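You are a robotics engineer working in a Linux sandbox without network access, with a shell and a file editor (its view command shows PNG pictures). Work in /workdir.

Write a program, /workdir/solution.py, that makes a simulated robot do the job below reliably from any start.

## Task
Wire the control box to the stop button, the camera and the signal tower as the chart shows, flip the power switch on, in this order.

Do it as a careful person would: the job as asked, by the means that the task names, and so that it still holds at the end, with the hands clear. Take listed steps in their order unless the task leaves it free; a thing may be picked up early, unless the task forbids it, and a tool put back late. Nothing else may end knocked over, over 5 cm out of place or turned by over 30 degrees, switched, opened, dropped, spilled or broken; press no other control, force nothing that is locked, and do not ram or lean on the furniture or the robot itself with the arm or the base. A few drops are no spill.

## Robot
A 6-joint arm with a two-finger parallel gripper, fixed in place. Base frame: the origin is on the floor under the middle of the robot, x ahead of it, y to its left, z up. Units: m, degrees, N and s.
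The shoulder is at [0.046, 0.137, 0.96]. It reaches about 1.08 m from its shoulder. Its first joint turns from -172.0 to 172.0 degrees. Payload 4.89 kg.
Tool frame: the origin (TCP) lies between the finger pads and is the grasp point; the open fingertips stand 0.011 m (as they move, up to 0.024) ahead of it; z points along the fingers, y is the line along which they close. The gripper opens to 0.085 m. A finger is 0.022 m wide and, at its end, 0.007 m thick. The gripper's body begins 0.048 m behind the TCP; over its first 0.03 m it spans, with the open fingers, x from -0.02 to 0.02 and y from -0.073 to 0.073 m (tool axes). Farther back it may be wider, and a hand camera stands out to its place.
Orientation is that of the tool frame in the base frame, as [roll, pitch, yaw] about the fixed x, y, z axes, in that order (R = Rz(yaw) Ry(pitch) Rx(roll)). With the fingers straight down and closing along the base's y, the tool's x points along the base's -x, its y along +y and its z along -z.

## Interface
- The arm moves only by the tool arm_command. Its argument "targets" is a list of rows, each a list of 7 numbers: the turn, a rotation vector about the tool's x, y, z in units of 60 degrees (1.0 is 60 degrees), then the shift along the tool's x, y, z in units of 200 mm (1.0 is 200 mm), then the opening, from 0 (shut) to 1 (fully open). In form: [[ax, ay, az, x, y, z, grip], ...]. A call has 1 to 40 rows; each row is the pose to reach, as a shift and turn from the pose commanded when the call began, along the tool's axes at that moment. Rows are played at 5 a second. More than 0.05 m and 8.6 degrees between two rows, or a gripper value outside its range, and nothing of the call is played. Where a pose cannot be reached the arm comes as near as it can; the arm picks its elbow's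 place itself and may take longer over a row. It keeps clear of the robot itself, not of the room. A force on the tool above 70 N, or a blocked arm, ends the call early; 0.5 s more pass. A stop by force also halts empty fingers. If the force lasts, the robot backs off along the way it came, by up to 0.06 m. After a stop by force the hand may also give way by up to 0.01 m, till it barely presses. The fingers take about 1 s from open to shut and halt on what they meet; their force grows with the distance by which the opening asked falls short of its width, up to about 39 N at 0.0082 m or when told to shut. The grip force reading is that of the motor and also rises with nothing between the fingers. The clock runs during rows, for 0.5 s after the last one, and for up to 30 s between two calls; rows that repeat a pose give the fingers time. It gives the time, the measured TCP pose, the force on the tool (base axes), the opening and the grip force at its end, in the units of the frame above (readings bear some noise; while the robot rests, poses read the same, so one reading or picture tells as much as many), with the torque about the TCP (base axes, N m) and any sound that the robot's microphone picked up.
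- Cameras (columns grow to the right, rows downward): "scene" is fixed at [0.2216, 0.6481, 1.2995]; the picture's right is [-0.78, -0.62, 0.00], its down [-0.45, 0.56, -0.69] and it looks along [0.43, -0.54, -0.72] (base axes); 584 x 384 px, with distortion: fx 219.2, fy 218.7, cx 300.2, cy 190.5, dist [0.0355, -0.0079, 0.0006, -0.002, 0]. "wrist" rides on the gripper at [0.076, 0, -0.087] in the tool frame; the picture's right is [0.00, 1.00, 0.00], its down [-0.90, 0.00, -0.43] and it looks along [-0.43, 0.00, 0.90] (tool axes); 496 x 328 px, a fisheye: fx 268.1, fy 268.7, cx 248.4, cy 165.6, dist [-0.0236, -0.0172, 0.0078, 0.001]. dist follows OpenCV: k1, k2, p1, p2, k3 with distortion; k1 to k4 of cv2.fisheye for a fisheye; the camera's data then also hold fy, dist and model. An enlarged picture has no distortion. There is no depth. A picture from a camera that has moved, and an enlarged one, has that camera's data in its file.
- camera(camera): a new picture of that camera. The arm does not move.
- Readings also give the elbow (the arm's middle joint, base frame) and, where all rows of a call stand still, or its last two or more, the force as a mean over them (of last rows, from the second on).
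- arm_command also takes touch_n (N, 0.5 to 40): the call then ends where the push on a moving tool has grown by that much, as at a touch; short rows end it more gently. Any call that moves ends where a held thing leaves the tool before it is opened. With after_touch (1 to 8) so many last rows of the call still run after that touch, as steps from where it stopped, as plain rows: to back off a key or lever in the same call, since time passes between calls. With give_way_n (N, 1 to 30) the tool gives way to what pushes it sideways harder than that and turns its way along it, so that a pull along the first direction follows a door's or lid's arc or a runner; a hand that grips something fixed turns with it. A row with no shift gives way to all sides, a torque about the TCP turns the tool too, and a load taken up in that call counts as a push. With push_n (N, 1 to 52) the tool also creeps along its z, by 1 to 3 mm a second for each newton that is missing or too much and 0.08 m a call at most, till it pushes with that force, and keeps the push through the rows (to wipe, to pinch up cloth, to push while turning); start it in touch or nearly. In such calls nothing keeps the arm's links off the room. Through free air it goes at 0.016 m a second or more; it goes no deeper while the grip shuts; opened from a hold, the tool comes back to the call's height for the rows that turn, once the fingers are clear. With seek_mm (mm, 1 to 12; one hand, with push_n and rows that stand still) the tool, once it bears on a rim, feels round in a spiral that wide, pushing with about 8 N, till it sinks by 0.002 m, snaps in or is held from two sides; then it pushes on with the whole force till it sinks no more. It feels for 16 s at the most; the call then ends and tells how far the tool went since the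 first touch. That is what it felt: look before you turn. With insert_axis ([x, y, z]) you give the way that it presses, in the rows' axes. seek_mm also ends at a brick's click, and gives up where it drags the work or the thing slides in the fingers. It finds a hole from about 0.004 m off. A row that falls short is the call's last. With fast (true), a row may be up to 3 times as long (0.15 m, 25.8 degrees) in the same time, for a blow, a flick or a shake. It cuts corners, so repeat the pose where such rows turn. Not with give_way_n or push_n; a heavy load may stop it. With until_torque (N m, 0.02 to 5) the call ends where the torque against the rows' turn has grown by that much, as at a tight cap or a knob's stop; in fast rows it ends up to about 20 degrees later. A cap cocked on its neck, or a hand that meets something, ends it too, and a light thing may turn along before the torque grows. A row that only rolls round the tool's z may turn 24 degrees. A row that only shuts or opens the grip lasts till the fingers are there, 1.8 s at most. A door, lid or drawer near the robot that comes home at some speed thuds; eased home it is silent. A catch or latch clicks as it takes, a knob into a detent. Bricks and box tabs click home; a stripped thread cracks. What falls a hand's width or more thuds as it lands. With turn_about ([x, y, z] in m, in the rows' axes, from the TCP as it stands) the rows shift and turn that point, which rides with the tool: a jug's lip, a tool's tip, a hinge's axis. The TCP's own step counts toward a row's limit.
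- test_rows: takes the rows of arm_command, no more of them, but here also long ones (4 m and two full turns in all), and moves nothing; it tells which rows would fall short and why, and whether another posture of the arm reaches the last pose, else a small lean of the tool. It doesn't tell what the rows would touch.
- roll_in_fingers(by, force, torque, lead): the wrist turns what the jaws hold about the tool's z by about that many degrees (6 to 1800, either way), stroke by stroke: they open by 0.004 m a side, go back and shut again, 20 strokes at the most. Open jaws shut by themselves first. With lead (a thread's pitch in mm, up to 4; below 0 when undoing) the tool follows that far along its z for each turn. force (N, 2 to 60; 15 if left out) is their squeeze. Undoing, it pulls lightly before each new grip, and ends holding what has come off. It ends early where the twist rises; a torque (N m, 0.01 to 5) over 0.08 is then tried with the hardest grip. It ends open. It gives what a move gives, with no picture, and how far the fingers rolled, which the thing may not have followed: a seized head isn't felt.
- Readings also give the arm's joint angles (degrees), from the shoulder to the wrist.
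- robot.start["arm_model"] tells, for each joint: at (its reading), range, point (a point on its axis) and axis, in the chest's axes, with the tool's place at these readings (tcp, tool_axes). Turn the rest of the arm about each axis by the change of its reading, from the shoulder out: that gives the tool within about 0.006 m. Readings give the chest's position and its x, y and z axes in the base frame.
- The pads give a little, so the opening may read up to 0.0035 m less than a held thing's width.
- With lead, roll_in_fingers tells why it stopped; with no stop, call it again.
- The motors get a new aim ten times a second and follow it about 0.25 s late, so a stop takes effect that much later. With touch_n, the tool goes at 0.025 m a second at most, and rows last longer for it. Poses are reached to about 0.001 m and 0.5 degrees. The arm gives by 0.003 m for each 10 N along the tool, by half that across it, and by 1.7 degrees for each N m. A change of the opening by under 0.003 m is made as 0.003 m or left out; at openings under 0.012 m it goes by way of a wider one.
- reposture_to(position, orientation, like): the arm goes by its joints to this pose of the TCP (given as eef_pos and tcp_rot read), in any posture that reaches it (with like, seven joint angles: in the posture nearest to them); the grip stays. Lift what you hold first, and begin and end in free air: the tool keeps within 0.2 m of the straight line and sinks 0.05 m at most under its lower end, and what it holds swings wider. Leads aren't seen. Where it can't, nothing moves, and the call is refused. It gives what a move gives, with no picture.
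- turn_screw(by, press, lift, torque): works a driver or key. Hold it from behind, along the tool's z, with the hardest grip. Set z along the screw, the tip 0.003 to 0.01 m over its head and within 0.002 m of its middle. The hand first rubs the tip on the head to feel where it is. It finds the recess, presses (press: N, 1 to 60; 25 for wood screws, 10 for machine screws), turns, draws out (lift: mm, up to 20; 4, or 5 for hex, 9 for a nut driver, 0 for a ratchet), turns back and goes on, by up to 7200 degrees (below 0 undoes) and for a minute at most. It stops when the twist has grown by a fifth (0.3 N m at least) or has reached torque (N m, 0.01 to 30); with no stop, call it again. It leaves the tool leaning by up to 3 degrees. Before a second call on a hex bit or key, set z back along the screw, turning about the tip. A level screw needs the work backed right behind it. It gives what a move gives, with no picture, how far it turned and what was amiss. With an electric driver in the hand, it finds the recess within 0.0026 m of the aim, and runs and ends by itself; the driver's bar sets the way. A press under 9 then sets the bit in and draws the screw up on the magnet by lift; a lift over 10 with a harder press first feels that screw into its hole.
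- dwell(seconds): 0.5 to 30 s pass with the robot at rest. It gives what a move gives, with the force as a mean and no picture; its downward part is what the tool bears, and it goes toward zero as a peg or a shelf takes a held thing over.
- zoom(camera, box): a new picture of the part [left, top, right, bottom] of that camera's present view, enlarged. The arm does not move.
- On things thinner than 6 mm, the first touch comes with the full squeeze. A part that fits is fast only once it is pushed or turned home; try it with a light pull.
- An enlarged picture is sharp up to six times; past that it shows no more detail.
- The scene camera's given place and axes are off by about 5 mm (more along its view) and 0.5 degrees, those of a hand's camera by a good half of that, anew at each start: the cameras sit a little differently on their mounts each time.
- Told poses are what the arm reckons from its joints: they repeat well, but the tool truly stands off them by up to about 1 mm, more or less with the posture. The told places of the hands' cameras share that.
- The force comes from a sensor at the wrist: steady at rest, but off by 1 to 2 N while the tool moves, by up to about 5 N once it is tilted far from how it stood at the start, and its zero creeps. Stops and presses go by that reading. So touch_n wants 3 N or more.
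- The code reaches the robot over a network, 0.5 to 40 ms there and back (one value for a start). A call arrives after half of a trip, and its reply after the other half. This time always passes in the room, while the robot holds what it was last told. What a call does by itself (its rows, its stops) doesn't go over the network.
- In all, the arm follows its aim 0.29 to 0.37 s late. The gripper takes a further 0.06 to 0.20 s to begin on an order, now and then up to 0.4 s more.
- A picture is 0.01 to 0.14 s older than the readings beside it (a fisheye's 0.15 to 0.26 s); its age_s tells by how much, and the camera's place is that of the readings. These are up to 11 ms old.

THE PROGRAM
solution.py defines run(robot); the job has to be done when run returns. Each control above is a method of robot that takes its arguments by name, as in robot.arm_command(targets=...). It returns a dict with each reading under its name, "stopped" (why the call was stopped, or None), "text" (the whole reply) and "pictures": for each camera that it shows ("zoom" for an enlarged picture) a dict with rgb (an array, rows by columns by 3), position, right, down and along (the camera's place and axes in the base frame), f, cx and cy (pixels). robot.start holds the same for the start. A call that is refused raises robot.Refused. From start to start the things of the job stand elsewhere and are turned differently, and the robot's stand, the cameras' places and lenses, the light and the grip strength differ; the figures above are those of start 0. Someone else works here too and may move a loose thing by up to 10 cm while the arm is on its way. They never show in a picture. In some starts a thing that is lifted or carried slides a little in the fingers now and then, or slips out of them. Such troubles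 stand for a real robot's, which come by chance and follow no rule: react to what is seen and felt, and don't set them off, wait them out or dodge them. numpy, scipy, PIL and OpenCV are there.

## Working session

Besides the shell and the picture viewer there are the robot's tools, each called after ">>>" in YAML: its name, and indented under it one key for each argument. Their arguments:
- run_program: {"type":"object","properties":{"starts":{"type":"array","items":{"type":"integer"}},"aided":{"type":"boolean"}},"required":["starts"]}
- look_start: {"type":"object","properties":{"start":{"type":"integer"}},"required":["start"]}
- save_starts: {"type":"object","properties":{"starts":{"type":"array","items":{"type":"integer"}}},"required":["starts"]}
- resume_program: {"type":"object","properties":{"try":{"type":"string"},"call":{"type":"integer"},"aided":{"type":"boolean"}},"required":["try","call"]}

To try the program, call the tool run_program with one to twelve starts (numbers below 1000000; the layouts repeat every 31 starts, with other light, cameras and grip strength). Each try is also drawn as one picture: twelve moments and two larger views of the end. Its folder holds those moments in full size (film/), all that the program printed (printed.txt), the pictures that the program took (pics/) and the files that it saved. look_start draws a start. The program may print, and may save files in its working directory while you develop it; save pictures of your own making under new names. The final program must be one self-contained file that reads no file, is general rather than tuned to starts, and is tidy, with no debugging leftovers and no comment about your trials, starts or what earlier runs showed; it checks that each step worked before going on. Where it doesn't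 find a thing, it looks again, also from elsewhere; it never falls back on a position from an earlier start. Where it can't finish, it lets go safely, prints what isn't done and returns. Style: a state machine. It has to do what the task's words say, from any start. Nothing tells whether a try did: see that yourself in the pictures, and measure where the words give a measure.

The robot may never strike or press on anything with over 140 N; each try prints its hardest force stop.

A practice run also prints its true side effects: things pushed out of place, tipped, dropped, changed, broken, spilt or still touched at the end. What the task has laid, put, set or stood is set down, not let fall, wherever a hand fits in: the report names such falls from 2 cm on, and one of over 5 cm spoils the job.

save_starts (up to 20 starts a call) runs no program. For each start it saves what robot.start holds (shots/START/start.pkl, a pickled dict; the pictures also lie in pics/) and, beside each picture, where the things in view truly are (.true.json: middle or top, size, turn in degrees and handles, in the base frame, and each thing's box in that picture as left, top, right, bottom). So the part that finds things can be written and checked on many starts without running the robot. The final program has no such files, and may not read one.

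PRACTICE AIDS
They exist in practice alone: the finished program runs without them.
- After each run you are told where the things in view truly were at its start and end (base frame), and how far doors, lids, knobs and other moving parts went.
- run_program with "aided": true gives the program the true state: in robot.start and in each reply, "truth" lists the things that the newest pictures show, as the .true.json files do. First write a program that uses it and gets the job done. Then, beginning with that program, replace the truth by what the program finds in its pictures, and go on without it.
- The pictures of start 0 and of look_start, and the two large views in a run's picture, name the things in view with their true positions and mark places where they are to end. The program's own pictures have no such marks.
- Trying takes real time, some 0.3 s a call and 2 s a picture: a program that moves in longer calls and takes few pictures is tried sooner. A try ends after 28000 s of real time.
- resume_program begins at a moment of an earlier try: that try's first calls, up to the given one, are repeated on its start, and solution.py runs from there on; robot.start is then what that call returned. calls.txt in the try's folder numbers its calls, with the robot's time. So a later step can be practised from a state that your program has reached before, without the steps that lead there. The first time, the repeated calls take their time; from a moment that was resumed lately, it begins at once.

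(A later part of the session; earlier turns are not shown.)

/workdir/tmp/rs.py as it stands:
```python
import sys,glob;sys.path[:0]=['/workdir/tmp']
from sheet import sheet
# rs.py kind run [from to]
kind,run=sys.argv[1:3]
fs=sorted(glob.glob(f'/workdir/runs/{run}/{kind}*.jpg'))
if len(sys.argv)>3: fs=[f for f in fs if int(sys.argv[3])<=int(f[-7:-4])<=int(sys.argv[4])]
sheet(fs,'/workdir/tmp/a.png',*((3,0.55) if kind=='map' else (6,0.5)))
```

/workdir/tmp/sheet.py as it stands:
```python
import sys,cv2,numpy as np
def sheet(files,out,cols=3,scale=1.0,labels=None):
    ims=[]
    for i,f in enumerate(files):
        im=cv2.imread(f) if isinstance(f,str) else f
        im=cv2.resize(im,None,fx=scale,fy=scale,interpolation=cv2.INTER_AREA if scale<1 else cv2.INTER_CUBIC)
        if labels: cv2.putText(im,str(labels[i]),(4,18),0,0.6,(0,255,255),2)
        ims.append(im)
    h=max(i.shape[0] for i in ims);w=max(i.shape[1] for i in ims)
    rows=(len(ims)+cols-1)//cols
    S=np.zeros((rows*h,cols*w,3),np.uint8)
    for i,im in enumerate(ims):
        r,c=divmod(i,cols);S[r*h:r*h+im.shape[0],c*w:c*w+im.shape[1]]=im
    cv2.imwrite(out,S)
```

```bash
cd /workdir; cat dev/p5_plans.py
```

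```text
# --------------------------------------------------------------------------------- planning

HOVER = 0.06
CARRY_HEIGHT = 0.052
OVER_CORDS = 0.0038
FIRM_TILTS = (20.0, 25.0, 15.0, 30.0)
ROLLING_LEAN = 70.0
ROLLING_LIFT = 0.07
LOOP_DEPTH = 0.19
# Where the hand may lay a lead down, and where the rest of the lead may then come to lie.
WORK_AREA = np.array([[-0.335, -0.262], [0.415, -0.075]])
SAFE_AREA = np.array([[-0.335, -0.262], [0.415, -0.030]])
# Where the left and right plugs of a lead may wait, clear of the loops of the leads before it.
PARKING = {"blue": ((-0.030, -0.130), (0.375, -0.160)),
           "yellow": ((-0.075, -0.245), (0.385, -0.240))}
PARKING_HEADINGS = (168.0, 0.0)

Grasp = namedtuple("Grasp", "pose opening firm")
# The two ways to move a lead: a plug is laid on a spot, or the cord is pinched and drawn to a goal.
Relay = namedtuple("Relay", "plug spot")
Tug = namedtuple("Tug", "colour grasp goal")
# A move that is to free a plug, and the ways the plug may then lie; none if it stays hemmed in.
Option = namedtuple("Option", "cost move outcomes")


def pinching(point, heading, tilt, above=0.0):
    """The pose that has a point between the pads, and the fingertips on the table or above it."""
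    sine, cosine = np.sin(np.radians(abs(tilt))), np.cos(np.radians(tilt))
    height = above + FINGER_REACH * cosine + FINGER_HALF_WIDTH * sine
    return Pose.putting(-Z * (height - point[2]) / cosine, point, heading, tilt)


def outside(area, points):
    points = np.asarray(points)[..., :2]
    return np.linalg.norm(points - np.clip(points, *area), axis=-1)


def within(area, points):
    return outside(area, points) == 0.0


def gap(place, points):
    """The distance on the table from a place to the nearest of some points."""
    return np.linalg.norm((np.reshape(points, (-1, 3)) - place)[:, :2], axis=1).min(initial=1.0)


def any_near(points, place, heading, along, across, beyond=-1.0):
    """Whether one of the points lies in a rectangle round a place, beyond its middle strip."""
    x, y, _ = abs((points - place) @ turn(heading)).T
    return bool(np.any((x < along) & (y < across) & (y > beyond)))


def following(plug, point, goal, sway=0.5):
    """A loose plug as it lies after a point of its lead has been led to a goal.

    Cords are stiff: a short stretch carries its plug, a long one drags or pushes it like a rod.
    sway, from 0 to 1: how readily the plug leaves its own line when it follows a long stretch.
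    """
    chord, rod = ((plug.position - place) * [1, 1, 0] for place in (point, goal))
    span, line = np.linalg.norm(chord), level(plug.heading)
    slide = span * unit(rod + 1e-9) - rod
    rod = rod + sway * slide + (1.0 - sway) * line * (slide @ line)
    after = rod + (chord - rod) * np.interp(span, (0.05, 0.25), (1.0, 0.0))
    heading = plug.heading + heading_of(after) - heading_of(chord)
    return Plug.lying(plug.colour, goal + after, heading)


def outcomes(plug, point, goal):
    """The two extreme ways in which a plug may follow such a move.

    There are none if it would hardly stir, or if a long stretch is not pulled and may just bend.
    """
    span = gap(plug.position, point)
    ends = [following(plug, point, goal, sway) for sway in (0.0, 1.0)]
    taut = span < 0.12 or gap(plug.position, goal) > span + 0.03
    return ends if taut and gap(plug.position, [end.position for end in ends]) > 0.02 else []


class Planner:
    """Finds grasps and places that suit the arm and the table as the last overview showed it."""

    def __init__(self, arm, table, failed):
        """failed: the TCP's places at grasps that did not work out."""
        self.arm, self.table, self.failed = arm, table, failed
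        stub = [[0.0, -0.03, -0.004], [0.0, 0.0, 0.0]]
        self.fixed = np.array([*DEVICES, *TABS, *(p.box + stub for p in table.seated.values())])
        self.covered = {colour: table.covered_by(colour) for colour in LEADS}
        self.others = {colour: np.vstack([self.covered[lead] for lead in LEADS if lead != colour])
                       for colour in LEADS}

    def mates(self, plug):
        """The loose plugs of the same lead, but for this one."""
        return [other for other in self.table.plugs[plug.colour]
                if gap(plug.position, other.position) > 0.02]

    def strangers(self, plug):
        """The loose plugs of the other leads."""
        return [other for colour, plugs in self.table.plugs.items() if colour != plug.colour
                for other in plugs]

    def plugs_beside(self, plug):
        """Points all over the other loose plugs."""
        others = self.mates(plug) + self.strangers(plug)
        return np.vstack([np.empty((0, 3)), *(other.footprint for other in others)])

    def in_the_way(self, colour, of):
        """Whether a loose lead lies on or under another, or where its loop is yet to hang."""
        left, right = (SOCKET_X[socket] for socket in WIRING[of])
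        loop = np.array([[left - 0.03, -LOOP_DEPTH], [right + 0.02, 0.0]])
        if self.table.open_sockets(of) and within(loop, self.covered[colour]).sum() > 12:
            return True
        return any(gap(place, self.covered[of]) < 0.005 for place in self.covered[colour])

    # -------------------------------------------------------------------------------- grasps

    def suits(self, grasp):
        """Whether the hand can come down to the grasp, and has not failed there twice."""
        alike = [np.linalg.norm(place - grasp.pose.position) < 0.012 for place in self.failed]
        poses = [grasp.pose.shifted(Z * rise) for rise in (0.0, HOVER / 2, HOVER)]
        return sum(alike) < 2 and all(
            self.arm.reaches(pose) and clearance(pose, grasp.opening, self.fixed) > 0.004
            for pose in poses)

    def plug_grasp(self, plug, tilts, above=0.0):
        """A grasp with room for the fingers; their tips stay so far above the table."""
        cords, bodies = self.others[plug.colour], self.plugs_beside(plug)
        place, heading = plug.position, plug.heading
        for tilt, slack in product(tilts, (0.015, 0.008)):
            opening = plug.kind.width + slack
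            if any_near(bodies, place, heading, 0.016, opening / 2 + 0.014 - above / 2):
                continue
            if not above and any_near(cords, place, heading, 0.014, opening / 2 + 0.008):
                continue
            grasp = Grasp(pinching(place, heading, tilt, above), opening,
                          firm=not above and tilt in FIRM_TILTS)
            if self.suits(grasp):
                return grasp
        return None

    def firm_grasp(self, plug):
        """A deep grasp from behind, fit for pushing the plug home."""
        return self.plug_grasp(plug, FIRM_TILTS)

    def light_grasp(self, plug):
        """A grasp fit for moving the plug elsewhere; it stays above any cords beside it."""
        top = plug.place(np.linspace([-0.009, 0.0, 0.006], [0.012, 0.0, 0.006], 8))
        if any(self.table.tint_at(lead, top).max() > 0.4 for lead in LEADS if lead != plug.colour):
            return None
        return (self.plug_grasp(plug, (5.0, -5.0))
                or self.plug_grasp(plug, (0.0, 10.0, 20.0), OVER_CORDS))

    def ease(self, plug):
        """2 if a plug can be taken firmly, 1 if it can be moved, 0 if the hand cannot get at it."""
        return 2 if self.firm_grasp(plug) else 1 if self.light_grasp(plug) else 0

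    def cord_grasp(self, point, heading, avoided):
        """A pinch with the fingertips on the bare table, and none of the avoided points between."""
        covered = np.vstack(list(self.covered.values()))
        for half in (0.008, 0.012, 0.017):
            if any_near(avoided, point, heading, 0.022, half + 0.009):
                return None
            if not any_near(covered, point, heading, 0.013, half + 0.009, beyond=half - 0.002):
                grasps = (Grasp(pinching(point, heading + half_turn, tilt), 2 * half, False)
                          for tilt in (0.0, 8.0, -8.0) for half_turn in (0.0, 180.0))
                return next(filter(self.suits, grasps), None)
        return None

    # -------------------------------------------------------------------------------- places

    def openness(self, plug):
        """How much room there is around a plug, up to what is plenty."""
        edge = min(*(plug.position[:2] - WORK_AREA[0]), *(WORK_AREA[1] - plug.position[:2]))
        return min(0.04, gap(plug.position, self.others[plug.colour]), 0.02 + edge)

    def crowding(self, plug, others):
        """How much closer a plug lies to other plugs than suits the fingers."""
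        return max(0.0, 0.05 - gap(plug.position, [other.position for other in others]))

    def harmless(self, colour, point, goals, cord_length, followers):
        """Those goals to which a point of a lead may be taken.

        So much cord must reach there from the lead's seated plug, if any, and the loose plugs that
        follow must not be pushed towards the table's edges or the devices.
        """
        seated = self.table.seated.values()
        tails = [plug.place(TAIL * X) for plug in seated if plug.colour == colour]
        return [goal for goal in goals[within(WORK_AREA, goals)]
                if all(np.linalg.norm(goal - tail) < cord_length - 0.04 for tail in tails)
                and all(outside(SAFE_AREA, following(plug, point, goal).position)
                        < outside(SAFE_AREA, plug.position) + 0.003 for plug in followers)]

    def spots(self, plug, around, heading, followers):
        """The plug as it could be laid down round a place."""
        steps = np.arange(-0.15, 0.151, 0.015)
        places = plane(np.array([*around[:2], 0.0]), X, Y, steps, steps).reshape(-1, 3)
        length = LEADS[plug.colour].cord_length
        return [Plug.lying(plug.colour, place, heading)
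                for place in self.harmless(plug.colour, plug.position, places, length, followers)]

    def handy(self, spot):
        """Whether a plug can be laid on a spot, and taken firmly from there."""
        over = pinching(spot.position, spot.heading, 15.0).shifted(Z * HOVER)
        return self.arm.reaches(over, 0.0) and self.firm_grasp(spot)

    def spot_near(self, plug, wanted, heading):
        """A handy spot for a plug near a wanted place, which leaves room at its other end too."""
        mates, strangers = self.mates(plug), self.strangers(plug)

        def cost(spot):
            ends = [following(mate, plug.position, spot.position) for mate in mates]
            return (np.linalg.norm(spot.position[:2] - wanted[:2]) - 4.0 * self.openness(spot)
                    + 3.0 * sum(self.crowding(end, strangers) for end in ends))

        spots = sorted(self.spots(plug, wanted, heading, mates), key=cost)
        return next(filter(self.handy, spots), None)

    # ------------------------------------------------------------------------ freeing a plug

    def relays(self, plug):
        """Options to shift a plug by laying the other plug of its lead elsewhere."""
        for handle in filter(self.ease, self.mates(plug)):
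            for spot in self.spots(handle, handle.position, handle.heading, [plug]):
                ends = outcomes(plug, handle.position, spot.position)
                if ends:
                    cost = (0.15 * gap(handle.position, spot.position) + 0.04 - self.openness(spot)
                            - min(map(self.openness, ends)))
                    yield Option(cost, Relay(handle, spot), ends)

    def doubles_back(self, colour, stretch, bight):
        """Whether a cord comes back so close to a stretch of it; it might snare a finger."""
        chord = stretch[0] - stretch[-1]
        own = self.covered[colour]
        own = own[np.linalg.norm((own[:, None] - stretch)[..., :2], axis=2).min(axis=1) > 0.008]
        return any_near(own, stretch.mean(axis=0), heading_of(chord), 0.02, bight)

    def pinches(self, plug, avoided, bight):
        """Where a plug's cord can be pinched: each point, its way from the plug, and the grasp."""
        cord, length = self.table.cord_from(plug), LEADS[plug.colour].cord_length
        spare = 0.12 if len(self.table.open_sockets(plug.colour)) == 1 else 0.03
        for index in range(5, min(len(cord) - 2, int((length - spare) / CORD_STEP)), 2):
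            if not self.doubles_back(plug.colour, cord[index - 5:index + 6], bight):
                along = heading_of(cord[index - 2] - cord[index + 2])
                grasp = self.cord_grasp(cord[index], along, avoided)
                if grasp:
                    yield cord[index], index * CORD_STEP, grasp

    def tugs(self, plug, avoided, bight):
        """Options to shift a plug by its cord; other cords between the fingers come along."""
        colour, bodies = plug.colour, self.plugs_beside(plug)
        shifts = np.array([level(heading) * length for heading in np.arange(0.0, 360.0, 30.0)
                           for length in (0.04, 0.07, 0.10, 0.14)])
        for point, stretch, grasp in self.pinches(plug, avoided, bight):
            jaws = point, grasp.pose.heading, 0.013, grasp.opening / 2
            caught = [other for other in self.strangers(plug)
                      if any_near(self.covered[other.colour], *jaws)]
            followers = [plug, *self.mates(plug), *caught]
            rest = LEADS[colour].cord_length - stretch
            for goal in self.harmless(colour, point, point + shifts, rest, followers):
                ends = outcomes(plug, point, goal)
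                if ends and gap(goal, bodies) > 0.025:
                    dragged = [following(other, point, goal) for other in caught]
                    crowding = max(self.crowding(end, dragged) for end in ends)
                    cost = (0.15 * gap(point, goal) + 0.1 * stretch + crowding
                            - min(map(self.openness, ends)))
                    tug = Tug(colour, grasp, grasp.pose.shifted(goal - point))
                    yield Option(cost, tug, ends if crowding < 0.015 else [])

    def feasible(self, move):
        return self.arm.reaches(move.goal) if isinstance(move, Tug) else self.handy(move.spot)

    def freeing(self, plug, surely=False):
        """A move that frees a plug; else, unless it has to do so surely, one that may help.

        The kinds of moves, best first: of its lead alone, of a plug that lies beside it, of the
        lead's other plug so that this can serve as a handle, and of several cords together.
        """
        wired = [self.covered[colour] for colour in LEADS
                 if colour != plug.colour and len(self.table.open_sockets(colour)) < 2]
        fewest = np.vstack([self.plugs_beside(plug), *wired])
        neighbours = [other for other in self.strangers(plug) if self.crowding(plug, [other])]
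        stuck = [mate for mate in self.mates(plug) if not self.ease(mate)]
        kinds = [chain(self.relays(plug), self.tugs(plug, self.others[plug.colour], 0.03)),
                 chain(*map(self.relays, neighbours)),
                 chain(*(self.tugs(mate, self.others[plug.colour], 0.03) for mate in stuck)),
                 self.tugs(plug, fewest, 0.03)]
        doubtful = []
        for kind in kinds:
            options = sorted(kind, key=lambda option: option.cost)[:120]
            options = [option for option in options if self.feasible(option.move)]
            for good_enough in (self.firm_grasp, self.light_grasp):
                for option in options:
                    if option.outcomes and all(map(good_enough, option.outcomes)):
                        log('   sure', kinds.index(kind), good_enough.__name__, *(np.round(end.position[:2], 3) for end in option.outcomes))  # dev
                        return option.move
            doubtful += options[:1]
        if surely:
            return None
        doubtful = doubtful or sorted(self.tugs(plug, fewest, 0.0), key=lambda option: option.cost)
        log('   doubtful', doubtful and [np.round(end.position[:2], 3) for end in doubtful[0].outcomes])  # dev
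        return next((option.move for option in doubtful if self.feasible(option.move)), None)

    # -------------------------------------------------------------------------- rolling a lead

    def rolling(self, plug, wanted):
        """A tug that rolls a lead towards the front, about so far along the cord from a plug."""
        options = []
        for point, stretch, grasp in self.pinches(plug, self.plugs_beside(plug), 0.0):
            heading = grasp.pose.heading
            shared = any_near(self.others[plug.colour], point, heading, 0.022, 0.02)
            for swing in np.arange(-45.0, 46.0, 15.0):
                lean = np.copysign(ROLLING_LEAN, level(heading)[0])
                goal = Pose.putting(-Z * FINGER_REACH, point + Z * 0.03, heading + swing, 0.0, lean)
                cost = abs(stretch - wanted) + 0.002 * abs(swing) + 0.2 * shared
                options.append((cost, Tug(plug.colour, grasp, goal)))
        options.sort(key=lambda option: option[0])
        return next((tug for _, tug in options if self.can_roll(tug)), None)

    def can_roll(self, tug):
        """Whether the arm stays clear of the table and the devices, and does not wind the cord."""
        before, after = self.arm.posture(tug.grasp.pose), self.arm.posture(tug.goal)
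        way = [tug.goal, tug.goal.shifted(Z * ROLLING_LIFT), replace(tug.goal, lean=0.0)]
        return (after.forearm_height > 0.08 and abs(after.roll - before.roll) < 90.0
                and all(self.arm.reaches(pose) and clearance(pose, 0.016, self.fixed) > 0.006
                        for pose in way))
```

```bash
cd /workdir; sed -n 1,330p dev/p6_job.py
```

```text
# ---------------------------------------------------------------------------------- the job

# Hand camera views of the sockets: x along the row, heading, tilt and distance.
SOCKET_VIEWS = [(-0.07, 90, 40, 0.25), (-0.20, 120, 40, 0.22), (-0.15, 55, 30, 0.23),
                (0.02, 120, 40, 0.22), (0.14, 90, 25, 0.24), (0.20, 60, 40, 0.22),
                (0.24, 90, 40, 0.22)]
# Hand camera places for an overview of the table, with the hand's tilt.
OVERVIEWS = [((0.02, -0.18, 0.38), -5.5), ((-0.05, -0.22, 0.42), -3.0), ((0.10, -0.24, 0.39), 0.0)]
# Where a plug is tried on its socket, one place after the other.
TRIES = [0.0 * Z, -0.0018 * Z, 0.0018 * Z, 0.0014 * X, -0.0014 * X, -0.0035 * Z, 0.0035 * Z]
# Where, ahead of the TCP and above it, the middle of a plug must be for a hard push.
FIRM_HOLD = np.array([[-0.005, -0.0255], [0.008, -0.010]])
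# How far from a plug on its edge the cord is pinched to roll it over, one try after the other.
ROLL_PLACES = (0.16, 0.19, 0.13, 0.22, 0.10)
STAND_OFF = 0.030
LOOK_BACK = np.array([0.0, -0.02, 0.06])
SLACK = 3.5
SNAG = 9.0
FIRM_PUSH = 20.0
HARDEST_PUSH = 54.0
PAST_THE_RIM = 0.0032
MOST_PARKINGS = 3
MOST_EARLY_MOVES = 4
MOST_SETBACKS = 40
MOST_OVERVIEWS = 70


class Job:
    """The state machine: each state is a method that returns the next one."""

    def __init__(self, robot):
        self.robot = robot
        self.arm = Arm(robot)
        self.survey = self.lens = self.neutral = self.table = self.planner = None
        self.plug = self.grasp = self.socket = self.spot = self.tug = None
        self.held = None                # the plug in the fingers, in the hand's axes
        self.socket_shift = np.zeros(3)
        self.seated = {}                # for each socket, the plug that is home in it
        self.in_doubt = None            # a socket in which a plug may have been left loose
        self.parked, self.freed = Counter(), Counter()
        self.failed = []                # where grasps have failed since the last plug went home
        self.roll_places = cycle(ROLL_PLACES)
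        self.powered = False
        self.setbacks = self.overviews = self.blind_looks = self.tries = 0

    def run(self):
        state = self.find_rig
        while state:
            log('STATE', state.__name__)  # dev
            try:
                state = state()
            except (Setback, self.robot.Refused, ValueError, cv2.error) as trouble:
                print(f"{state.__name__}: {trouble}")
                log('SETBACK', state.__name__, trouble)  # dev
                grasping = self.hover_over_plug, self.take_plug, self.pull_cord, self.roll_lead
                if state in grasping and self.grasp:
                    self.failed.append(self.grasp.pose.position)
                self.setbacks += 1
                state = self.recover if self.setbacks <= MOST_SETBACKS + 3 else None
        self.report()

    # ------------------------------------------------------------------------------ helpers

    def picture(self):
        return self.robot.camera(camera="wrist")["pictures"]["wrist"]

    def close_up(self, points):
        """An enlarged view of the points through the hand camera."""
        picture = self.survey.pictures[0]
        position, axes = self.arm.reading()
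        lens = axes @ self.lens
        now = {**picture, "position": position + lens[:, 3],
               "right": lens[:, 0], "down": lens[:, 1], "along": lens[:, 2]}
        pixels = self.survey.view(now).project(points)
        size = np.array(picture["rgb"].shape[1::-1])
        side = np.clip(np.ptp(pixels, axis=0).max(), 90, size.min())
        corner = np.clip((pixels.min(axis=0) + pixels.max(axis=0) - side) / 2, 0, size - side)
        box = [int(value) for value in (*corner, *corner + side)]
        return self.survey.view(self.robot.zoom(camera="wrist", box=box)["pictures"]["zoom"])

    def sight_plug(self, guess, leeway, also=()):
        around = guess.place(corners([[TAIL - 0.012, -0.02, -0.01], [0.035, 0.02, 0.01]]))
        view = self.close_up(np.vstack([around, *also]))
        pads = [self.arm.measured.place(finger_outline(self.arm.width, side)[0])
                for side in (-1, 1) if self.held]
        fit = fit_plug(view, lead_tints(view.rgb, self.neutral), guess, leeway, pads)
        dev_fit(self, view, guess, fit)  # dev
        return fit, view

    def obstacles(self):
        return np.vstack([DEVICES, *([plug.box] for plug in self.seated.values())])

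    def travel(self, goal, opening, touch=None):
        """Takes the empty hand to a pose, over or past everything that stands on the table."""
        arm, obstacles, narrow = self.arm, self.obstacles(), min(opening, self.arm.opening)
        least = min(0.012, clearance(goal, narrow, obstacles) - 0.001)

        def route(height, back):
            lifted, gate = arm.pose.raised_to(height), goal.raised_to(height)
            return [lifted, lifted.shifted(-Y * back), gate.shifted(-Y * back), goal]

        def merits(waypoints):
            lift, across = (len(arm.way(waypoints[:count], 0.02)) for count in (1, 2))
            poses = arm.way(waypoints, 0.02)
            return (all(clearance(pose, narrow, obstacles) > least for pose in poses[across - 1:]),
                    all(arm.reaches(pose, 0.0) for pose in poses[lift - 1:]))

        lifted, *onward = max((route(height, back) for height in (0.09, 0.12, 0.15, 0.19, 0.24)
                               for back in (0.0, 0.06)), key=merits)
        if lifted.position[2] > arm.pose.position[2] + 0.001:
            arm.go(lifted, step=0.025, touch=touch)
        if narrow < arm.opening - 0.002:
            arm.set_opening(narrow)
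        arm.go(*onward, touch=touch)
        if opening > arm.opening + 0.002:
            arm.set_opening(opening)

    def touch_down(self, pose, beyond=0.004):
        """Lowers the hand to a pose until it feels something. Gives how far short that was."""
        if not self.arm.move(pose.shifted(Z * 0.012), step=0.01, touch=6.0):
            self.arm.move(pose.shifted(-Z * beyond), step=0.002, touch=4.0)
        return self.arm.measured.position[2] - pose.position[2]

    def home(self, socket):
        """The plug that belongs in a socket, as it is when it is home."""
        colour = next(colour for colour, sockets in WIRING.items() if socket in sockets)
        return Plug.seated(colour, self.survey.sockets[socket])

    def leaning(self, held, goal):
        """The hand's pose that has a held plug at a goal; a round plug is rolled to gain reach."""
        tilt = np.clip(-held.pitch, 11.0, 32.0) + goal.pitch
        leans = (0.0, 10.0, -10.0, 20.0, -20.0) if held.kind.round_pin else (0.0,)
        poses = [Pose.putting(held.tip, goal.tip, goal.heading, tilt, lean) for lean in leans]
        return next((pose for pose in poses if self.arm.reaches(pose, 0.04)),
                    max(poses, key=lambda pose: self.arm.posture(pose).spare))

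    def at_socket(self, depth):
        """The hand's pose that has the held plug's tip so deep in its socket."""
        at_home = self.leaning(self.held, self.home(self.socket))
        return at_home.shifted(Y * (depth - self.held.kind.pin))

    def held_plug(self):
        return self.held.carried(HAND, self.arm.measured)

    def check_hold(self):
        if not 0.011 < self.arm.width < 0.022:
            raise Setback(f"the {self.held.colour} plug is not in the fingers")

    # ------------------------------------------------------------------------ finding things

    def find_rig(self):
        """Finds the row of devices roughly: in the scene camera, else by a look around."""
        self.arm.frame = BASE
        scene = self.robot.camera(camera="scene") if self.setbacks else self.robot.start
        rig = find_rig(scene["pictures"]["scene"])
        for tilt, bearing in product((15.0, 30.0), (50.0, 20.0, 80.0, -10.0, -40.0)):
            if rig is not None:
                break
            self.arm.go(Pose(level(bearing) * 0.5 + Z * 1.15, bearing, tilt))
            rig = find_rig(self.picture())
        if rig is None:
            raise Setback("the devices are nowhere to be seen")
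        self.arm.frame = rig
        return self.survey_sockets

    def survey_sockets(self):
        """Measures the sockets and the hand camera's mount."""
        for x in (0.0, -0.06, 0.06):
            pose = Pose.looking([x, 0.0, 0.06], 0.42, 90.0, 10.0)
            if self.arm.reaches(pose):
                self.arm.go(pose.raised_to(self.arm.pose.position[2]), pose)
                rig = find_rig(self.picture())
                if rig is not None:
                    break
        else:
            raise Setback("the hand camera does not show the devices")
        survey = Survey(rig)
        for x, heading, tilt, distance in SOCKET_VIEWS:
            self.arm.frame = survey.frame
            pose = Pose.looking([x, 0.0, SOCKET_Z], distance, heading, tilt)
            if self.arm.reaches(pose):
                self.arm.go(pose)
                survey.add(self.picture())
        if survey.seldom_seen():
            raise Setback(f"no clear sight of the sockets {survey.seldom_seen()}")
        position, axes = self.arm.reading()
        last = survey.pictures[-1]
        self.lens = axes.T @ np.column_stack([last["right"], last["down"], last["along"],
                                              last["position"] - position])
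        self.survey, self.arm.frame = survey, survey.frame
        dev_survey(self)  # dev
        return self.look_over

    def look_over(self):
        """Takes an overview of the table."""
        self.overviews += 1
        if self.overviews > MOST_OVERVIEWS:
            return self.withdraw
        place, tilt = OVERVIEWS[self.blind_looks % len(OVERVIEWS)]
        self.travel(Pose.putting(CAMERA_PLACE, place, 90.0, tilt), FULL_OPENING, touch=SNAG)
        self.map_table(self.picture())
        return self.feel_table if self.survey.table_height is None else self.choose

    def map_table(self, picture):
        view = self.survey.view(picture)
        bare = MAP_POINTS[within(WORK_AREA, MAP_POINTS) & view.shows(MAP_POINTS)]
        self.neutral = np.median(view.rgb[tuple(np.int32(view.project(bare)).T[::-1])], axis=0)
        self.table = TableMap(view, self.neutral, self.seated)
        self.seated = dict(self.table.seated)
        self.planner = Planner(self.arm, self.table, self.failed)
        dev_map(self)  # dev

    def feel_table(self):
        """Touches a bare spot of the table, which pins down the heights of the survey."""
        spots = plane(0.0, X, Y, np.arange(-0.15, 0.15, 0.02), np.arange(-0.26, -0.07, 0.02))
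        covered = np.vstack(list(self.planner.covered.values()))
        pose = pinching(max(spots.reshape(-1, 3), key=lambda spot: gap(spot, covered)), 90.0, 0.0)
        self.travel(pose.shifted(Z * HOVER), 0.015)
        height = self.touch_down(pose, 0.008)
        if abs(height) > 0.0065:
            raise Setback("the table is not where it was seen")
        self.arm.move(pose.shifted(Z * HOVER))
        self.survey.table_height = self.survey.frame.origin[2] + height
        self.survey.fit()
        self.arm.frame = self.survey.frame
        dev_survey(self)  # dev
        self.map_table(self.table.view.picture)
        return self.choose

    # ------------------------------------------------------------------------------ deciding

    def choose(self):
        """Picks the next plug to move: out of the way of the lead in turn, or into its socket.

        A lead's left plug goes in first. A plug that the hand cannot get at is freed beforehand,
        while its lead is still loose, and one that stays out of sight is drawn in by its lead.
        """
        waiting = [colour for colour in WIRING if self.table.open_sockets(colour)]
        if not waiting:
            return self.check_wiring
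        colour, self.socket, self.spot = waiting[0], None, None
        if self.choose_parking(colour):
            return self.plan_grasp
        sockets, plugs = self.table.open_sockets(colour), self.table.plugs[colour]
        if len(plugs) < len(sockets):
            self.blind_looks += 1
            if self.blind_looks % len(OVERVIEWS):
                raise Setback(f"a {colour} plug is not in sight")
            return self.free(self.table.lost_end(colour))
        self.blind_looks = 0
        eases = [self.planner.ease(plug) for plug in plugs]
        if len(plugs) == 2 and 0 in eases and self.freed[colour] < MOST_EARLY_MOVES:
            self.freed[colour] += 1
            move = self.planner.freeing(plugs[eases.index(0)], surely=eases[0] > 0)
            if move:
                return self.begin(move)
        end = 0 if eases[0] else np.argmax(eases)
        self.plug, self.socket = plugs[end], sockets[end]
        return self.plan_grasp

    def choose_parking(self, in_turn):
        """Chooses a plug, and a spot for it, of a lead that lies in an earlier one's way."""
        order = list(WIRING)
        for colour in reversed(PARKING):
            earlier = order[:min(order.index(in_turn) + 1, order.index(colour))]
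            in_the_way = any(self.planner.in_the_way(colour, of) for of in earlier)
            if len(self.table.plugs[colour]) < 2 or not in_the_way:
                continue
            for end in (1, 0):
                plug, wanted = self.table.plugs[colour][end], np.array(PARKING[colour][end])
                if self.parked[colour, end] < MOST_PARKINGS:
                    spot = self.planner.spot_near(plug, wanted, PARKING_HEADINGS[end])
                    if spot and np.linalg.norm(spot.position - plug.position) > 0.035:
                        self.parked[colour, end] += 1
                        self.plug, self.spot = plug, spot
                        return True
        return False

    def choose_grasp(self):
        self.grasp = self.planner.firm_grasp(self.plug) or self.planner.light_grasp(self.plug)
        return self.grasp

    def plan_grasp(self):
        """Plans to take the chosen plug; where the hand cannot get at it, to free it first."""
        return self.hover_over_plug if self.choose_grasp() else self.free(self.plug)

    def free(self, plug):
        move = self.planner.freeing(plug)
        if move is None:
            self.blind_looks += 1
            self.failed.clear()
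            raise Setback(f"there is no room to take the {plug.colour} lead")
        return self.begin(move)

    def begin(self, move):
        """The state with which a planned move begins."""
        if isinstance(move, Tug):
            self.tug = move
            return self.pull_cord
        self.plug, self.spot, self.socket = *move, None
        log('   relay', self.plug.colour, np.round(self.plug.position, 3), np.round(self.spot.position, 3))  # dev
        return self.plan_grasp

    # ------------------------------------------------------------------------ moving a lead

    def hover_over_plug(self):
        """Goes over the chosen plug and measures it from close by."""
        for _ in range(3):
            self.travel(self.grasp.pose.shifted(Z * HOVER), self.grasp.opening)
            fit, _ = self.sight_plug(self.plug, LYING)
            if fit.overlap < 0.7:
                raise Setback(f"the {self.plug.colour} plug is not where it was seen")
            moved = np.linalg.norm(fit.plug.position - self.plug.position)
            self.plug = fit.plug
            self.table.correct(fit.plug)
            if not self.choose_grasp():
                return self.plan_grasp
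            if moved < 0.014:
                return self.take_plug
        raise Setback(f"the {self.plug.colour} plug does not lie still")

    def grip(self, grasp):
        """Comes down to a grasp by feel and shuts the fingers."""
        self.arm.move(grasp.pose.shifted(Z * 0.03), opening=grasp.opening, step=0.02)
        short = self.touch_down(grasp.pose, 0.0 if grasp.pose.lowest > 0.002 else 0.003)
        log('   short', round(short * 1e3, 1))  # dev
        if short > 0.002:
            raise Setback("the fingers came down on something")
```

```bash
cd /workdir; sed -n 331,620p dev/p6_job.py; cat dev/faults.py
```

```text
        self.arm.move(self.arm.measured.shifted(Z * 0.0006))
        self.arm.set_opening(0.0)

    def note_hold(self):
        """Notes where the chosen plug sits in the fingers that have just shut on it."""
        plug = self.plug.carried(self.arm.measured, HAND)
        self.held = Plug(plug.colour, plug.position * [1, 0, 1], turn(0.0, plug.pitch))
        self.check_hold()

    def take_plug(self):
        self.grip(self.grasp)
        self.note_hold()
        if not self.plug.kind.round_pin and self.arm.width < 0.0145:
            return self.roll_lead
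        square = self.plug.kind.width - 0.001 < self.arm.width < 0.0167
        if self.socket and self.grasp.firm and square:
            return self.carry_to_socket
        if self.spot is None:
            front = self.survey.sockets[self.socket] - Y * 0.11
            wanted = self.plug.position + unit(front - self.plug.position) * 0.04
            self.spot = self.planner.spot_near(self.plug, wanted, self.plug.heading)
        if self.spot is None:
            raise Setback(f"there is no room to lay the {self.plug.colour} plug down")
        return self.lay_plug

    def draw(self, *waypoints):
        """Moves what is held, but does not pull hard on it."""
        if self.arm.move(*waypoints, step=0.02, touch=SNAG):
            raise Setback("the lead has caught on something")

    def carry(self, goal):
        """Lifts the held plug a little and takes it, clear of the devices, to above a pose."""
        lifted, goal = (pose.shifted(Z * (CARRY_HEIGHT - pose.place(self.held.position)[2]))
                        for pose in (self.arm.pose, goal))
        nearest = max(-0.035, lifted.place(self.held.tip)[1] + 0.002)
        for back in (0.0, 0.02, 0.04, 0.07, 0.10):
            route = [lifted, lifted.shifted(-Y * back), goal]
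            if all(clearance(pose, self.arm.width, self.obstacles()) > 0.004
                   and pose.place(self.held.tip)[1] < nearest
                   for pose in self.arm.way(route, 0.01)[5:]):
                break
        self.draw(*route)
        self.check_hold()

    def carry_to_socket(self):
        self.carry(self.at_socket(-0.07))
        self.arm.go(self.at_socket(-STAND_OFF), step=0.01)
        self.tries = 0
        return self.aim

    def lay_plug(self):
        poses = (Pose.putting(self.held.position, self.spot.position, self.spot.heading, tilt)
                 for tilt in (self.arm.pose.tilt, 15.0))
        pose = next((p for p in poses if self.arm.reaches(p.shifted(Z * 0.045), 0.0)), None)
        if pose is None:
            raise Setback("the spot for the plug is out of reach")
        self.carry(pose)
        self.set_down()
        return self.look_over

    def set_down(self):
        self.touch_down(self.arm.pose.shifted(-Z * (self.held_plug().position[2] - 0.007)), 0.001)
        self.held = None
        self.arm.set_opening(self.arm.width + 0.012)

    def pinch(self, colour, grasp):
        self.grasp = grasp
        self.travel(grasp.pose.shifted(Z * HOVER), grasp.opening)
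        self.grip(grasp)
        if not 0.0008 < self.arm.width < 0.0095:
            raise Setback(f"the fingers did not get the {colour} cord")

    def pull_cord(self):
        """Pinches a cord and draws it to another place."""
        colour, grasp, goal = self.tug
        log('   tug', colour, np.round(grasp.pose.position, 3), np.round(goal.position, 3))  # dev
        self.pinch(colour, grasp)
        lift = Z * 0.022
        self.draw(grasp.pose.shifted(lift), goal.shifted(lift))
        self.arm.move(goal.shifted(Z * 0.004), step=0.006, touch=5.0)
        self.arm.set_opening(grasp.opening)
        if np.linalg.norm(self.arm.force) > SLACK:
            raise Setback(f"the {colour} cord has not left the fingers")
        return self.look_over

    def roll_lead(self):
        """Lets go of a flat plug that stands on its edge, and rolls it over by its cord."""
        self.held = None
        self.arm.set_opening(self.grasp.opening)
        tug = self.planner.rolling(self.plug, next(self.roll_places))
        if tug is None:
            return self.free(self.plug)
        colour, grasp, goal = tug
        log('   roll', np.round(grasp.pose.position, 3), round(grasp.pose.heading), np.round(goal.position, 3), round(goal.heading), goal.lean)  # dev
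        self.pinch(colour, grasp)
        upright = Pose.putting(-Z * FINGER_REACH, goal.place(-Z * FINGER_REACH), goal.heading)
        self.draw(upright.shifted(Z * ROLLING_LIFT), goal.shifted(Z * ROLLING_LIFT))
        self.picture()  # dev
        self.draw(goal)
        self.picture()  # dev
        self.arm.set_opening(0.016)
        self.draw(upright)
        return self.look_over

    # ---------------------------------------------------------------------------- plugging in

    def aim(self):
        """Measures the held plug and its socket in one picture."""
        self.check_hold()
        socket = self.survey.sockets[self.socket]
        around = socket + corners([[-0.014, 0.0, -0.013], [0.014, 0.0, 0.013]])
        fit, view = self.sight_plug(self.held_plug(), HELD, [around])
        held = fit.plug.carried(self.arm.measured, HAND)
        log('   held', np.round(held.position * 1e3, 1), round(held.pitch, 1))  # dev
        firm = 7.0 < -held.pitch < 36.0 and within(FIRM_HOLD, held.position[::2])
        if fit.overlap < 0.88 or not firm:
            raise Setback(f"the {held.colour} plug has shifted too far in the fingers")
        seen = sight_socket(view, self.socket, socket, 0.003)
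        self.held, self.socket_shift = held, np.zeros(3) if seen is None else seen - socket
        log('   socket', seen is not None and np.round(self.socket_shift * 1e3, 1))  # dev
        return self.push_home

    def push_home(self):
        """Pushes the plug in step by step until it snaps home; backs off if it meets the rim."""
        shift = self.socket_shift + TRIES[self.tries]
        travel, pin = -0.004, self.held.kind.pin
        wanted = self.at_socket(travel).shifted(shift)
        self.arm.move(wanted.shifted(-Y * 0.004), step=0.008)
        self.arm.move(wanted, step=0.002, rest=2)
        miss = (wanted.place(self.held.tip) - self.held_plug().tip) * [1, 0, 1]
        log('   miss', np.round(miss * 1e3, 1))  # dev
        shift = shift + 0.6 * miss
        idle, self.arm.sounds, self.in_doubt = self.arm.force, [], self.socket
        depth = push = 0.0
        while push < HARDEST_PUSH and depth < pin + 0.006 and (push < 15.0 or depth > PAST_THE_RIM):
            travel += 0.004 if push < 5.0 or (depth > PAST_THE_RIM and push < 30.0) else 0.0025
            if travel > pin + 0.03:
                break
            self.arm.move(self.at_socket(travel).shifted(shift), step=0.002, rest=2)
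            load, depth = self.arm.force - idle, self.held_plug().tip[1]
            push = -load[1]
            log('   push', round(travel * 1e3, 1), round(depth * 1e3, 1), np.round(load, 1), self.arm.sounds[-1], dev_truth(self, self.held_plug()))  # dev
            if self.arm.heard("snap") and push > FIRM_PUSH:
                break
            shift = shift + np.clip(load * [1, 0, 1] / 9000.0, -0.0006, 0.0006)
        if self.arm.heard("snap"):
            return self.let_go_of_plug
        self.arm.go(self.at_socket(-0.004).shifted(shift), self.at_socket(-STAND_OFF), step=0.006)
        self.tries += 1
        if self.tries == len(TRIES):
            raise Setback(f"the {self.held.colour} plug does not go into {self.socket}")
        return self.aim

    def let_go_of_plug(self):
        """Takes the push off the plug that has snapped home, opens and backs away."""
        self.seated[self.socket] = self.home(self.socket)
        self.failed.clear()
        for _ in range(3):
            if -self.arm.force[1] < 4.0:
                break
            relief = Y * (self.arm.force[1] + 2.0) / 3000.0
            self.arm.move(self.arm.pose.shifted(relief), step=0.003, rest=2)
        self.held = None
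        self.arm.set_opening(0.030)
        pose = self.arm.pose
        self.arm.go(pose.shifted(pose.axes[:, 2] * 0.03), pose.shifted(LOOK_BACK), step=0.015)
        return self.inspect_socket

    def holding(self, plug):
        """The hand's pose that would hold a plug at its socket firmly."""
        return self.leaning(Plug(plug.colour, -Z * 0.021, turn(0.0, -20.0)), plug)

    def is_home(self, socket):
        """Takes a close look at a socket: whether its plug has snapped and sits at full depth."""
        plug = self.home(socket)
        pose = self.holding(plug).shifted(LOOK_BACK)
        if np.linalg.norm(pose.position - self.arm.pose.position) > 0.03:
            self.travel(pose, 0.030)
        fit, _ = self.sight_plug(plug, SEATED)
        short = plug.position - fit.plug.position
        deep = fit.overlap > 0.7 and abs(short[0]) < 0.004 and short[1] < 0.0022
        return socket in self.seated and deep

    def inspect_socket(self):
        """Looks at the socket in doubt; a plug that hangs loosely in it is pushed in anew."""
        self.socket = self.in_doubt
        if not self.is_home(self.socket):
            self.seated.pop(self.socket, None)
            home = self.home(self.socket)
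            fit, _ = self.sight_plug(replace(home, position=home.position - Y * 0.006), HANGING)
            off = np.linalg.norm(fit.plug.tip - home.tip)
            if fit.overlap > 0.8 and off < home.kind.pin + 0.004:
                self.plug = fit.plug
                return self.retake_plug
        self.in_doubt = None
        return self.look_over

    def retake_plug(self):
        """Takes a plug that hangs in its socket and draws it back."""
        pose = self.holding(self.plug)
        self.arm.move(pose.shifted(pose.axes[:, 2] * 0.04), opening=0.030, step=0.015)
        if self.arm.move(pose, step=0.005, rest=1, touch=6.0):
            raise Setback("the fingers came down on something")
        self.arm.set_opening(0.0)
        self.note_hold()
        drawn = pose.shifted(-self.plug.axes[:, 0] * 0.02)
        self.arm.go(drawn, self.at_socket(-STAND_OFF), step=0.004)
        self.tries = 0
        return self.aim

    # ------------------------------------------------------------------------------ finishing

    def check_wiring(self):
        """Looks closely at every plug once more before the power goes on."""
        for socket in sorted(self.seated, key=SOCKET_X.get, reverse=True):
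            if not self.is_home(socket):
                self.in_doubt = socket
                return self.inspect_socket
        return self.switch_on

    def switch_on(self):
        """Presses the rocker's ON end with the shut fingers, then feels whether it stays down."""
        top = Pose(ROCKER + X * 0.008 + Z * (FINGER_REACH + 0.004), 90.0)
        self.travel(top.shifted(Z * 0.04), 0.0)
        idle, self.arm.sounds = self.arm.force, []
        self.touch_down(top, 0.008)
        for _ in range(10):
            sunk, push = (top.position - self.arm.measured.position)[2], (self.arm.force - idle)[2]
            if sunk > (0.0024 if self.arm.heard("click") else 0.0034) or push > 45.0:
                break
            self.arm.move(self.arm.pose.shifted(-Z * 0.002), rest=2)
        self.arm.go(top.shifted(Z * 0.013), step=0.01)
        height = self.touch_down(top, 0.008)
        log('   rocker', height, self.arm.heard("click"))  # dev
        self.powered = -0.0062 < height < -0.0022
        if not self.powered:
            raise Setback("the power switch has not gone over")
        return self.withdraw

    def recover(self):
        """Sets down what the fingers hold, and starts again from a look at the table."""
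        giving_up = self.setbacks >= MOST_SETBACKS
        if self.survey is None:
            return None if giving_up else self.find_rig
        if self.held is not None and self.arm.width > 0.008:
            back = self.arm.pose.shifted(Y * min(0.0, -0.085 - self.held_plug().position[1]))
            if not (self.arm.move(back, step=0.01, touch=12.0) and self.in_doubt):
                self.set_down()
        self.held = None
        self.arm.set_opening(max(self.arm.opening, self.arm.width + 0.010))
        if np.linalg.norm(self.arm.force) > SLACK:
            self.get_free()
        if giving_up:
            return self.withdraw
        return self.inspect_socket if self.in_doubt else self.look_over

    def get_free(self):
        """Sheds a cord that is round a finger: gives way to its pull and opens wide."""
        arm, obstacles = self.arm, self.obstacles()
        poses = [arm.pose.shifted(unit(arm.force) * way).raised_to(0.045) for way in (0.03, 0.015)]
        for opening, pose in product((FULL_OPENING, 0.06, 0.04), poses):
            if arm.reaches(pose) and clearance(pose, opening, obstacles) > 0.004:
                arm.move(pose, step=0.01, touch=SNAG)
                arm.set_opening(opening)
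                return

    def withdraw(self):
        place, tilt = OVERVIEWS[0]
        self.travel(Pose.putting(CAMERA_PLACE, place, 90.0, tilt), FULL_OPENING, touch=SNAG)
        self.picture()  # dev
        return None

    def report(self):
        missing = [f"the {colour} lead is not in {socket}" for colour, sockets in WIRING.items()
                   for socket in sockets if socket not in self.seated]
        missing += [] if self.powered else ["the power is not on"]
        if missing:
            print("Not done: " + "; ".join(missing))
        else:
            print("All three leads are wired and the power is on.")


def run(robot):
    Job(robot).run()

# ---- dev: the program itself lets go of plugs / aims badly, to exercise its recovery code
_rng = [None]; _left = Counter(drop=5, half=1, aim=1)
def _rand(job):
    if _rng[0] is None: _rng[0] = np.random.default_rng(int(job.robot.start['pictures']['scene']['rgb'].sum()) % 2**31)
    return _rng[0]
_draw = Job.draw
def _draw_f(self, *waypoints):
    r = _rand(self)
    if self.held is not None and _left['drop'] > 0 and r.random() < (0.6 if self.held.colour == 'blue' else 0.3):
        _left['drop'] -= 1
        way = self.arm.way(waypoints, 0.02); k = int(r.integers(2, max(3, len(way))))
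        log('   FAULT drop', self.held.colour, k, len(way))
        self.arm.move(*way[:k], step=0.021, touch=9.0)
        self.arm.move(*way[k:k + 3], opening=0.05, step=0.021, rest=2)
        self.arm.set_opening(0.0)
        raise Setback('FAULT drop')
    return _draw(self, *waypoints)
Job.draw = _draw_f
_push = Job.push_home
def push_home(self):
    r = _rand(self); u = r.random()
    if _left['half'] > 0 and u < 0.25:
        _left['half'] -= 1
        d = float(r.choice([0.003, 0.006, 0.008, 0.010]))
        log('   FAULT half', self.held.colour, d)
        self.in_doubt = self.socket
        self.arm.move(self.at_socket(-0.004).shifted(self.socket_shift), step=0.008)
        self.arm.move(self.at_socket(d).shifted(self.socket_shift), step=0.002, rest=2)
        self.arm.set_opening(0.03); self.held = None
        raise Setback('FAULT half')
    if _left['aim'] > 0 and u > 0.7:
        _left['aim'] -= 1
        e = r.choice([-1, 1]) * 0.0045 * (X if r.random() < 0.5 else Z)
        log('   FAULT aim', self.held.colour, e)
        self.socket_shift = self.socket_shift + e
    return _push(self)
Job.push_home = push_home
```

```bash
cd /workdir; grep -E '^   (map|tug|sure|doubtful|relay|roll)|SETBACK' runs/029_start91/log.txt | cut -c1-200; python3 tmp/rs.py map 029_start91; ls tmp/*.py; ls runs/029_start91 runs/029_start91/pics | head -40
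```

```text
   map [] {'red': [(-245, -99, -170), (112, -57, 9)], 'blue': [(-203, -51, 180), (198, -39, 0)], 'yellow': [(-91, -181, 180), (376, -211, -10)]}
   map [] {'red': [(-243, -101, -170), (112, -57, 9)], 'blue': [(-205, -51, 180), (198, -39, 0)], 'yellow': [(-91, -181, 180), (376, -211, -10)]}
   sure 0 light_grasp [ 0.076 -0.04 ] [ 0.076 -0.053]
   relay blue [-0.206 -0.052  0.006] [-0.326 -0.097  0.006]
   map [] {'red': [(-243, -101, -170), (98, -65, 19)], 'blue': [(-333, -95, 180), (68, -45, 9)], 'yellow': [(-91, -181, 180), (376, -211, -10)]}
   sure 0 firm_grasp [ 0.116 -0.13 ] [ 0.116 -0.131]
   tug blue [ 0.009 -0.057  0.026] [ 0.059 -0.144  0.026]
   map [] {'red': [(-231, -107, 170), (130, -139, -10)], 'blue': [(-279, -89, 170), (116, -117, 19)], 'yellow': [(-91, -181, 180), (376, -211, -10)]}
   sure 0 firm_grasp [ 0.085 -0.087] [ 0.083 -0.082]
   tug blue [-0.014 -0.157  0.024] [-0.049 -0.097  0.024]
   map [] {'red': [(-229, -103, 170), (128, -135, -10)], 'blue': [(-321, -85, 170), (86, -115, -10)], 'yellow': [(-91, -181, 180), (376, -211, -10)]}
   map [] {'red': [(-229, -105, 170), (130, -141, -10)], 'blue': [(-69, -155, -160), (128, -101, -69)], 'yellow': [(-91, -181, 180), (376, -211, -10)]}
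   sure 0 firm_grasp [-0.158 -0.158] [-0.159 -0.156]
   tug blue [-0.036 -0.088  0.024] [-0.136 -0.088  0.024]
   map [] {'red': [(-229, -103, 170), (130, -139, -10)], 'blue': [(-151, -175, -130), (98, -87, -30)], 'yellow': [(-91, -181, 180), (376, -211, -10)]}
   sure 0 firm_grasp [-0.065 -0.226] [-0.065 -0.226]
   tug blue [-0.125 -0.138  0.024] [-0.039 -0.188  0.024]
   map [] {'red': [(-229, -103, 170), (130, -139, -10)], 'blue': [(-51, -229, -100), (116, -81, -50)], 'yellow': [(-99, -177, 180), (372, -209, -10)]}
   map ['OUT'] {'red': [(18, -141, 0)], 'blue': [(-61, -231, -80), (118, -79, -30)], 'yellow': [(-101, -175, 170), (372, -209, -10)]}
   map ['OUT', 'STOP'] {'red': [], 'blue': [(-147, -247, -109), (112, -79, 0)], 'yellow': [(-99, -175, 170), (372, -209, -10)]}
   map ['OUT', 'STOP'] {'red': [], 'blue': [(-147, -247, -109), (112, -79, 0)], 'yellow': [(-83, -249, -170), (380, -207, -10)]}
   map ['OUT', 'STOP', 'CAM'] {'red': [], 'blue': [(78, -73, -10)], 'yellow': [(-83, -249, -170), (380, -207, -10)]}
   map ['OUT', 'STOP', 'CAM', 'NET'] {'red': [], 'blue': [], 'yellow': [(-83, -249, -170), (380, -207, -10)]}
   map ['OUT', 'STOP', 'CAM', 'NET', 'LAMP'] {'red': [], 'blue': [], 'yellow': [(398, -209, -10)]}
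   map ['OUT', 'STOP', 'CAM', 'NET', 'LAMP', 'IN'] {'red': [], 'blue': [], 'yellow': []}
tmp/e1.py
tmp/e2.py
tmp/e3.py
tmp/e4.py
tmp/e5.py
tmp/e6.py
tmp/e7.py
tmp/e8.py
tmp/held_data.py
tmp/mk_resume.py
tmp/ov_data.py
tmp/p4_old.py
tmp/rs.py
tmp/sheet.py
tmp/sub.py
tmp/sum.py
tmp/t1.py
tmp/t2.py
tmp/t_cmp.py
tmp/t_conv.py
tmp/t_fit.py
tmp/t_hang.py
tmp/t_held.py
tmp/t_light.py
tmp/t_lying.py
tmp/t_map.py
tmp/t_model.py
tmp/t_model2.py
tmp/t_model3.py
tmp/t_ov.py
tmp/t_pairs.py
tmp/t_plan.py
tmp/t_plan2.py
tmp/t_rig.py
tmp/t_roll.py
tmp/t_slide.py
tmp/t_speck.py
tmp/t_tip.py
tmp/t_touch.py
tmp/tidy.py
tmp/v_map.py
runs/029_start91:
calls.txt
film
film.png
fit027.jpg
fit071.jpg
fit087.jpg
fit124.jpg
fit132.jpg
fit144.jpg
fit150.jpg
fit158.jpg
fit170.jpg
fit176.jpg
fit193.jpg
fit202.jpg
fit215.jpg
fit221.jpg
fit229.jpg
fit242.jpg
fit248.jpg
fit256.jpg
fit268.jpg
fit274.jpg
fit282.jpg
fit295.jpg
fit301.jpg
fit303.jpg
fit305.jpg
fit307.jpg
fit309.jpg
fit311.jpg
log.txt
map018.jpg
map023.jpg
map040.jpg
map054.jpg
map068.jpg
map084.jpg
map105.jpg
```

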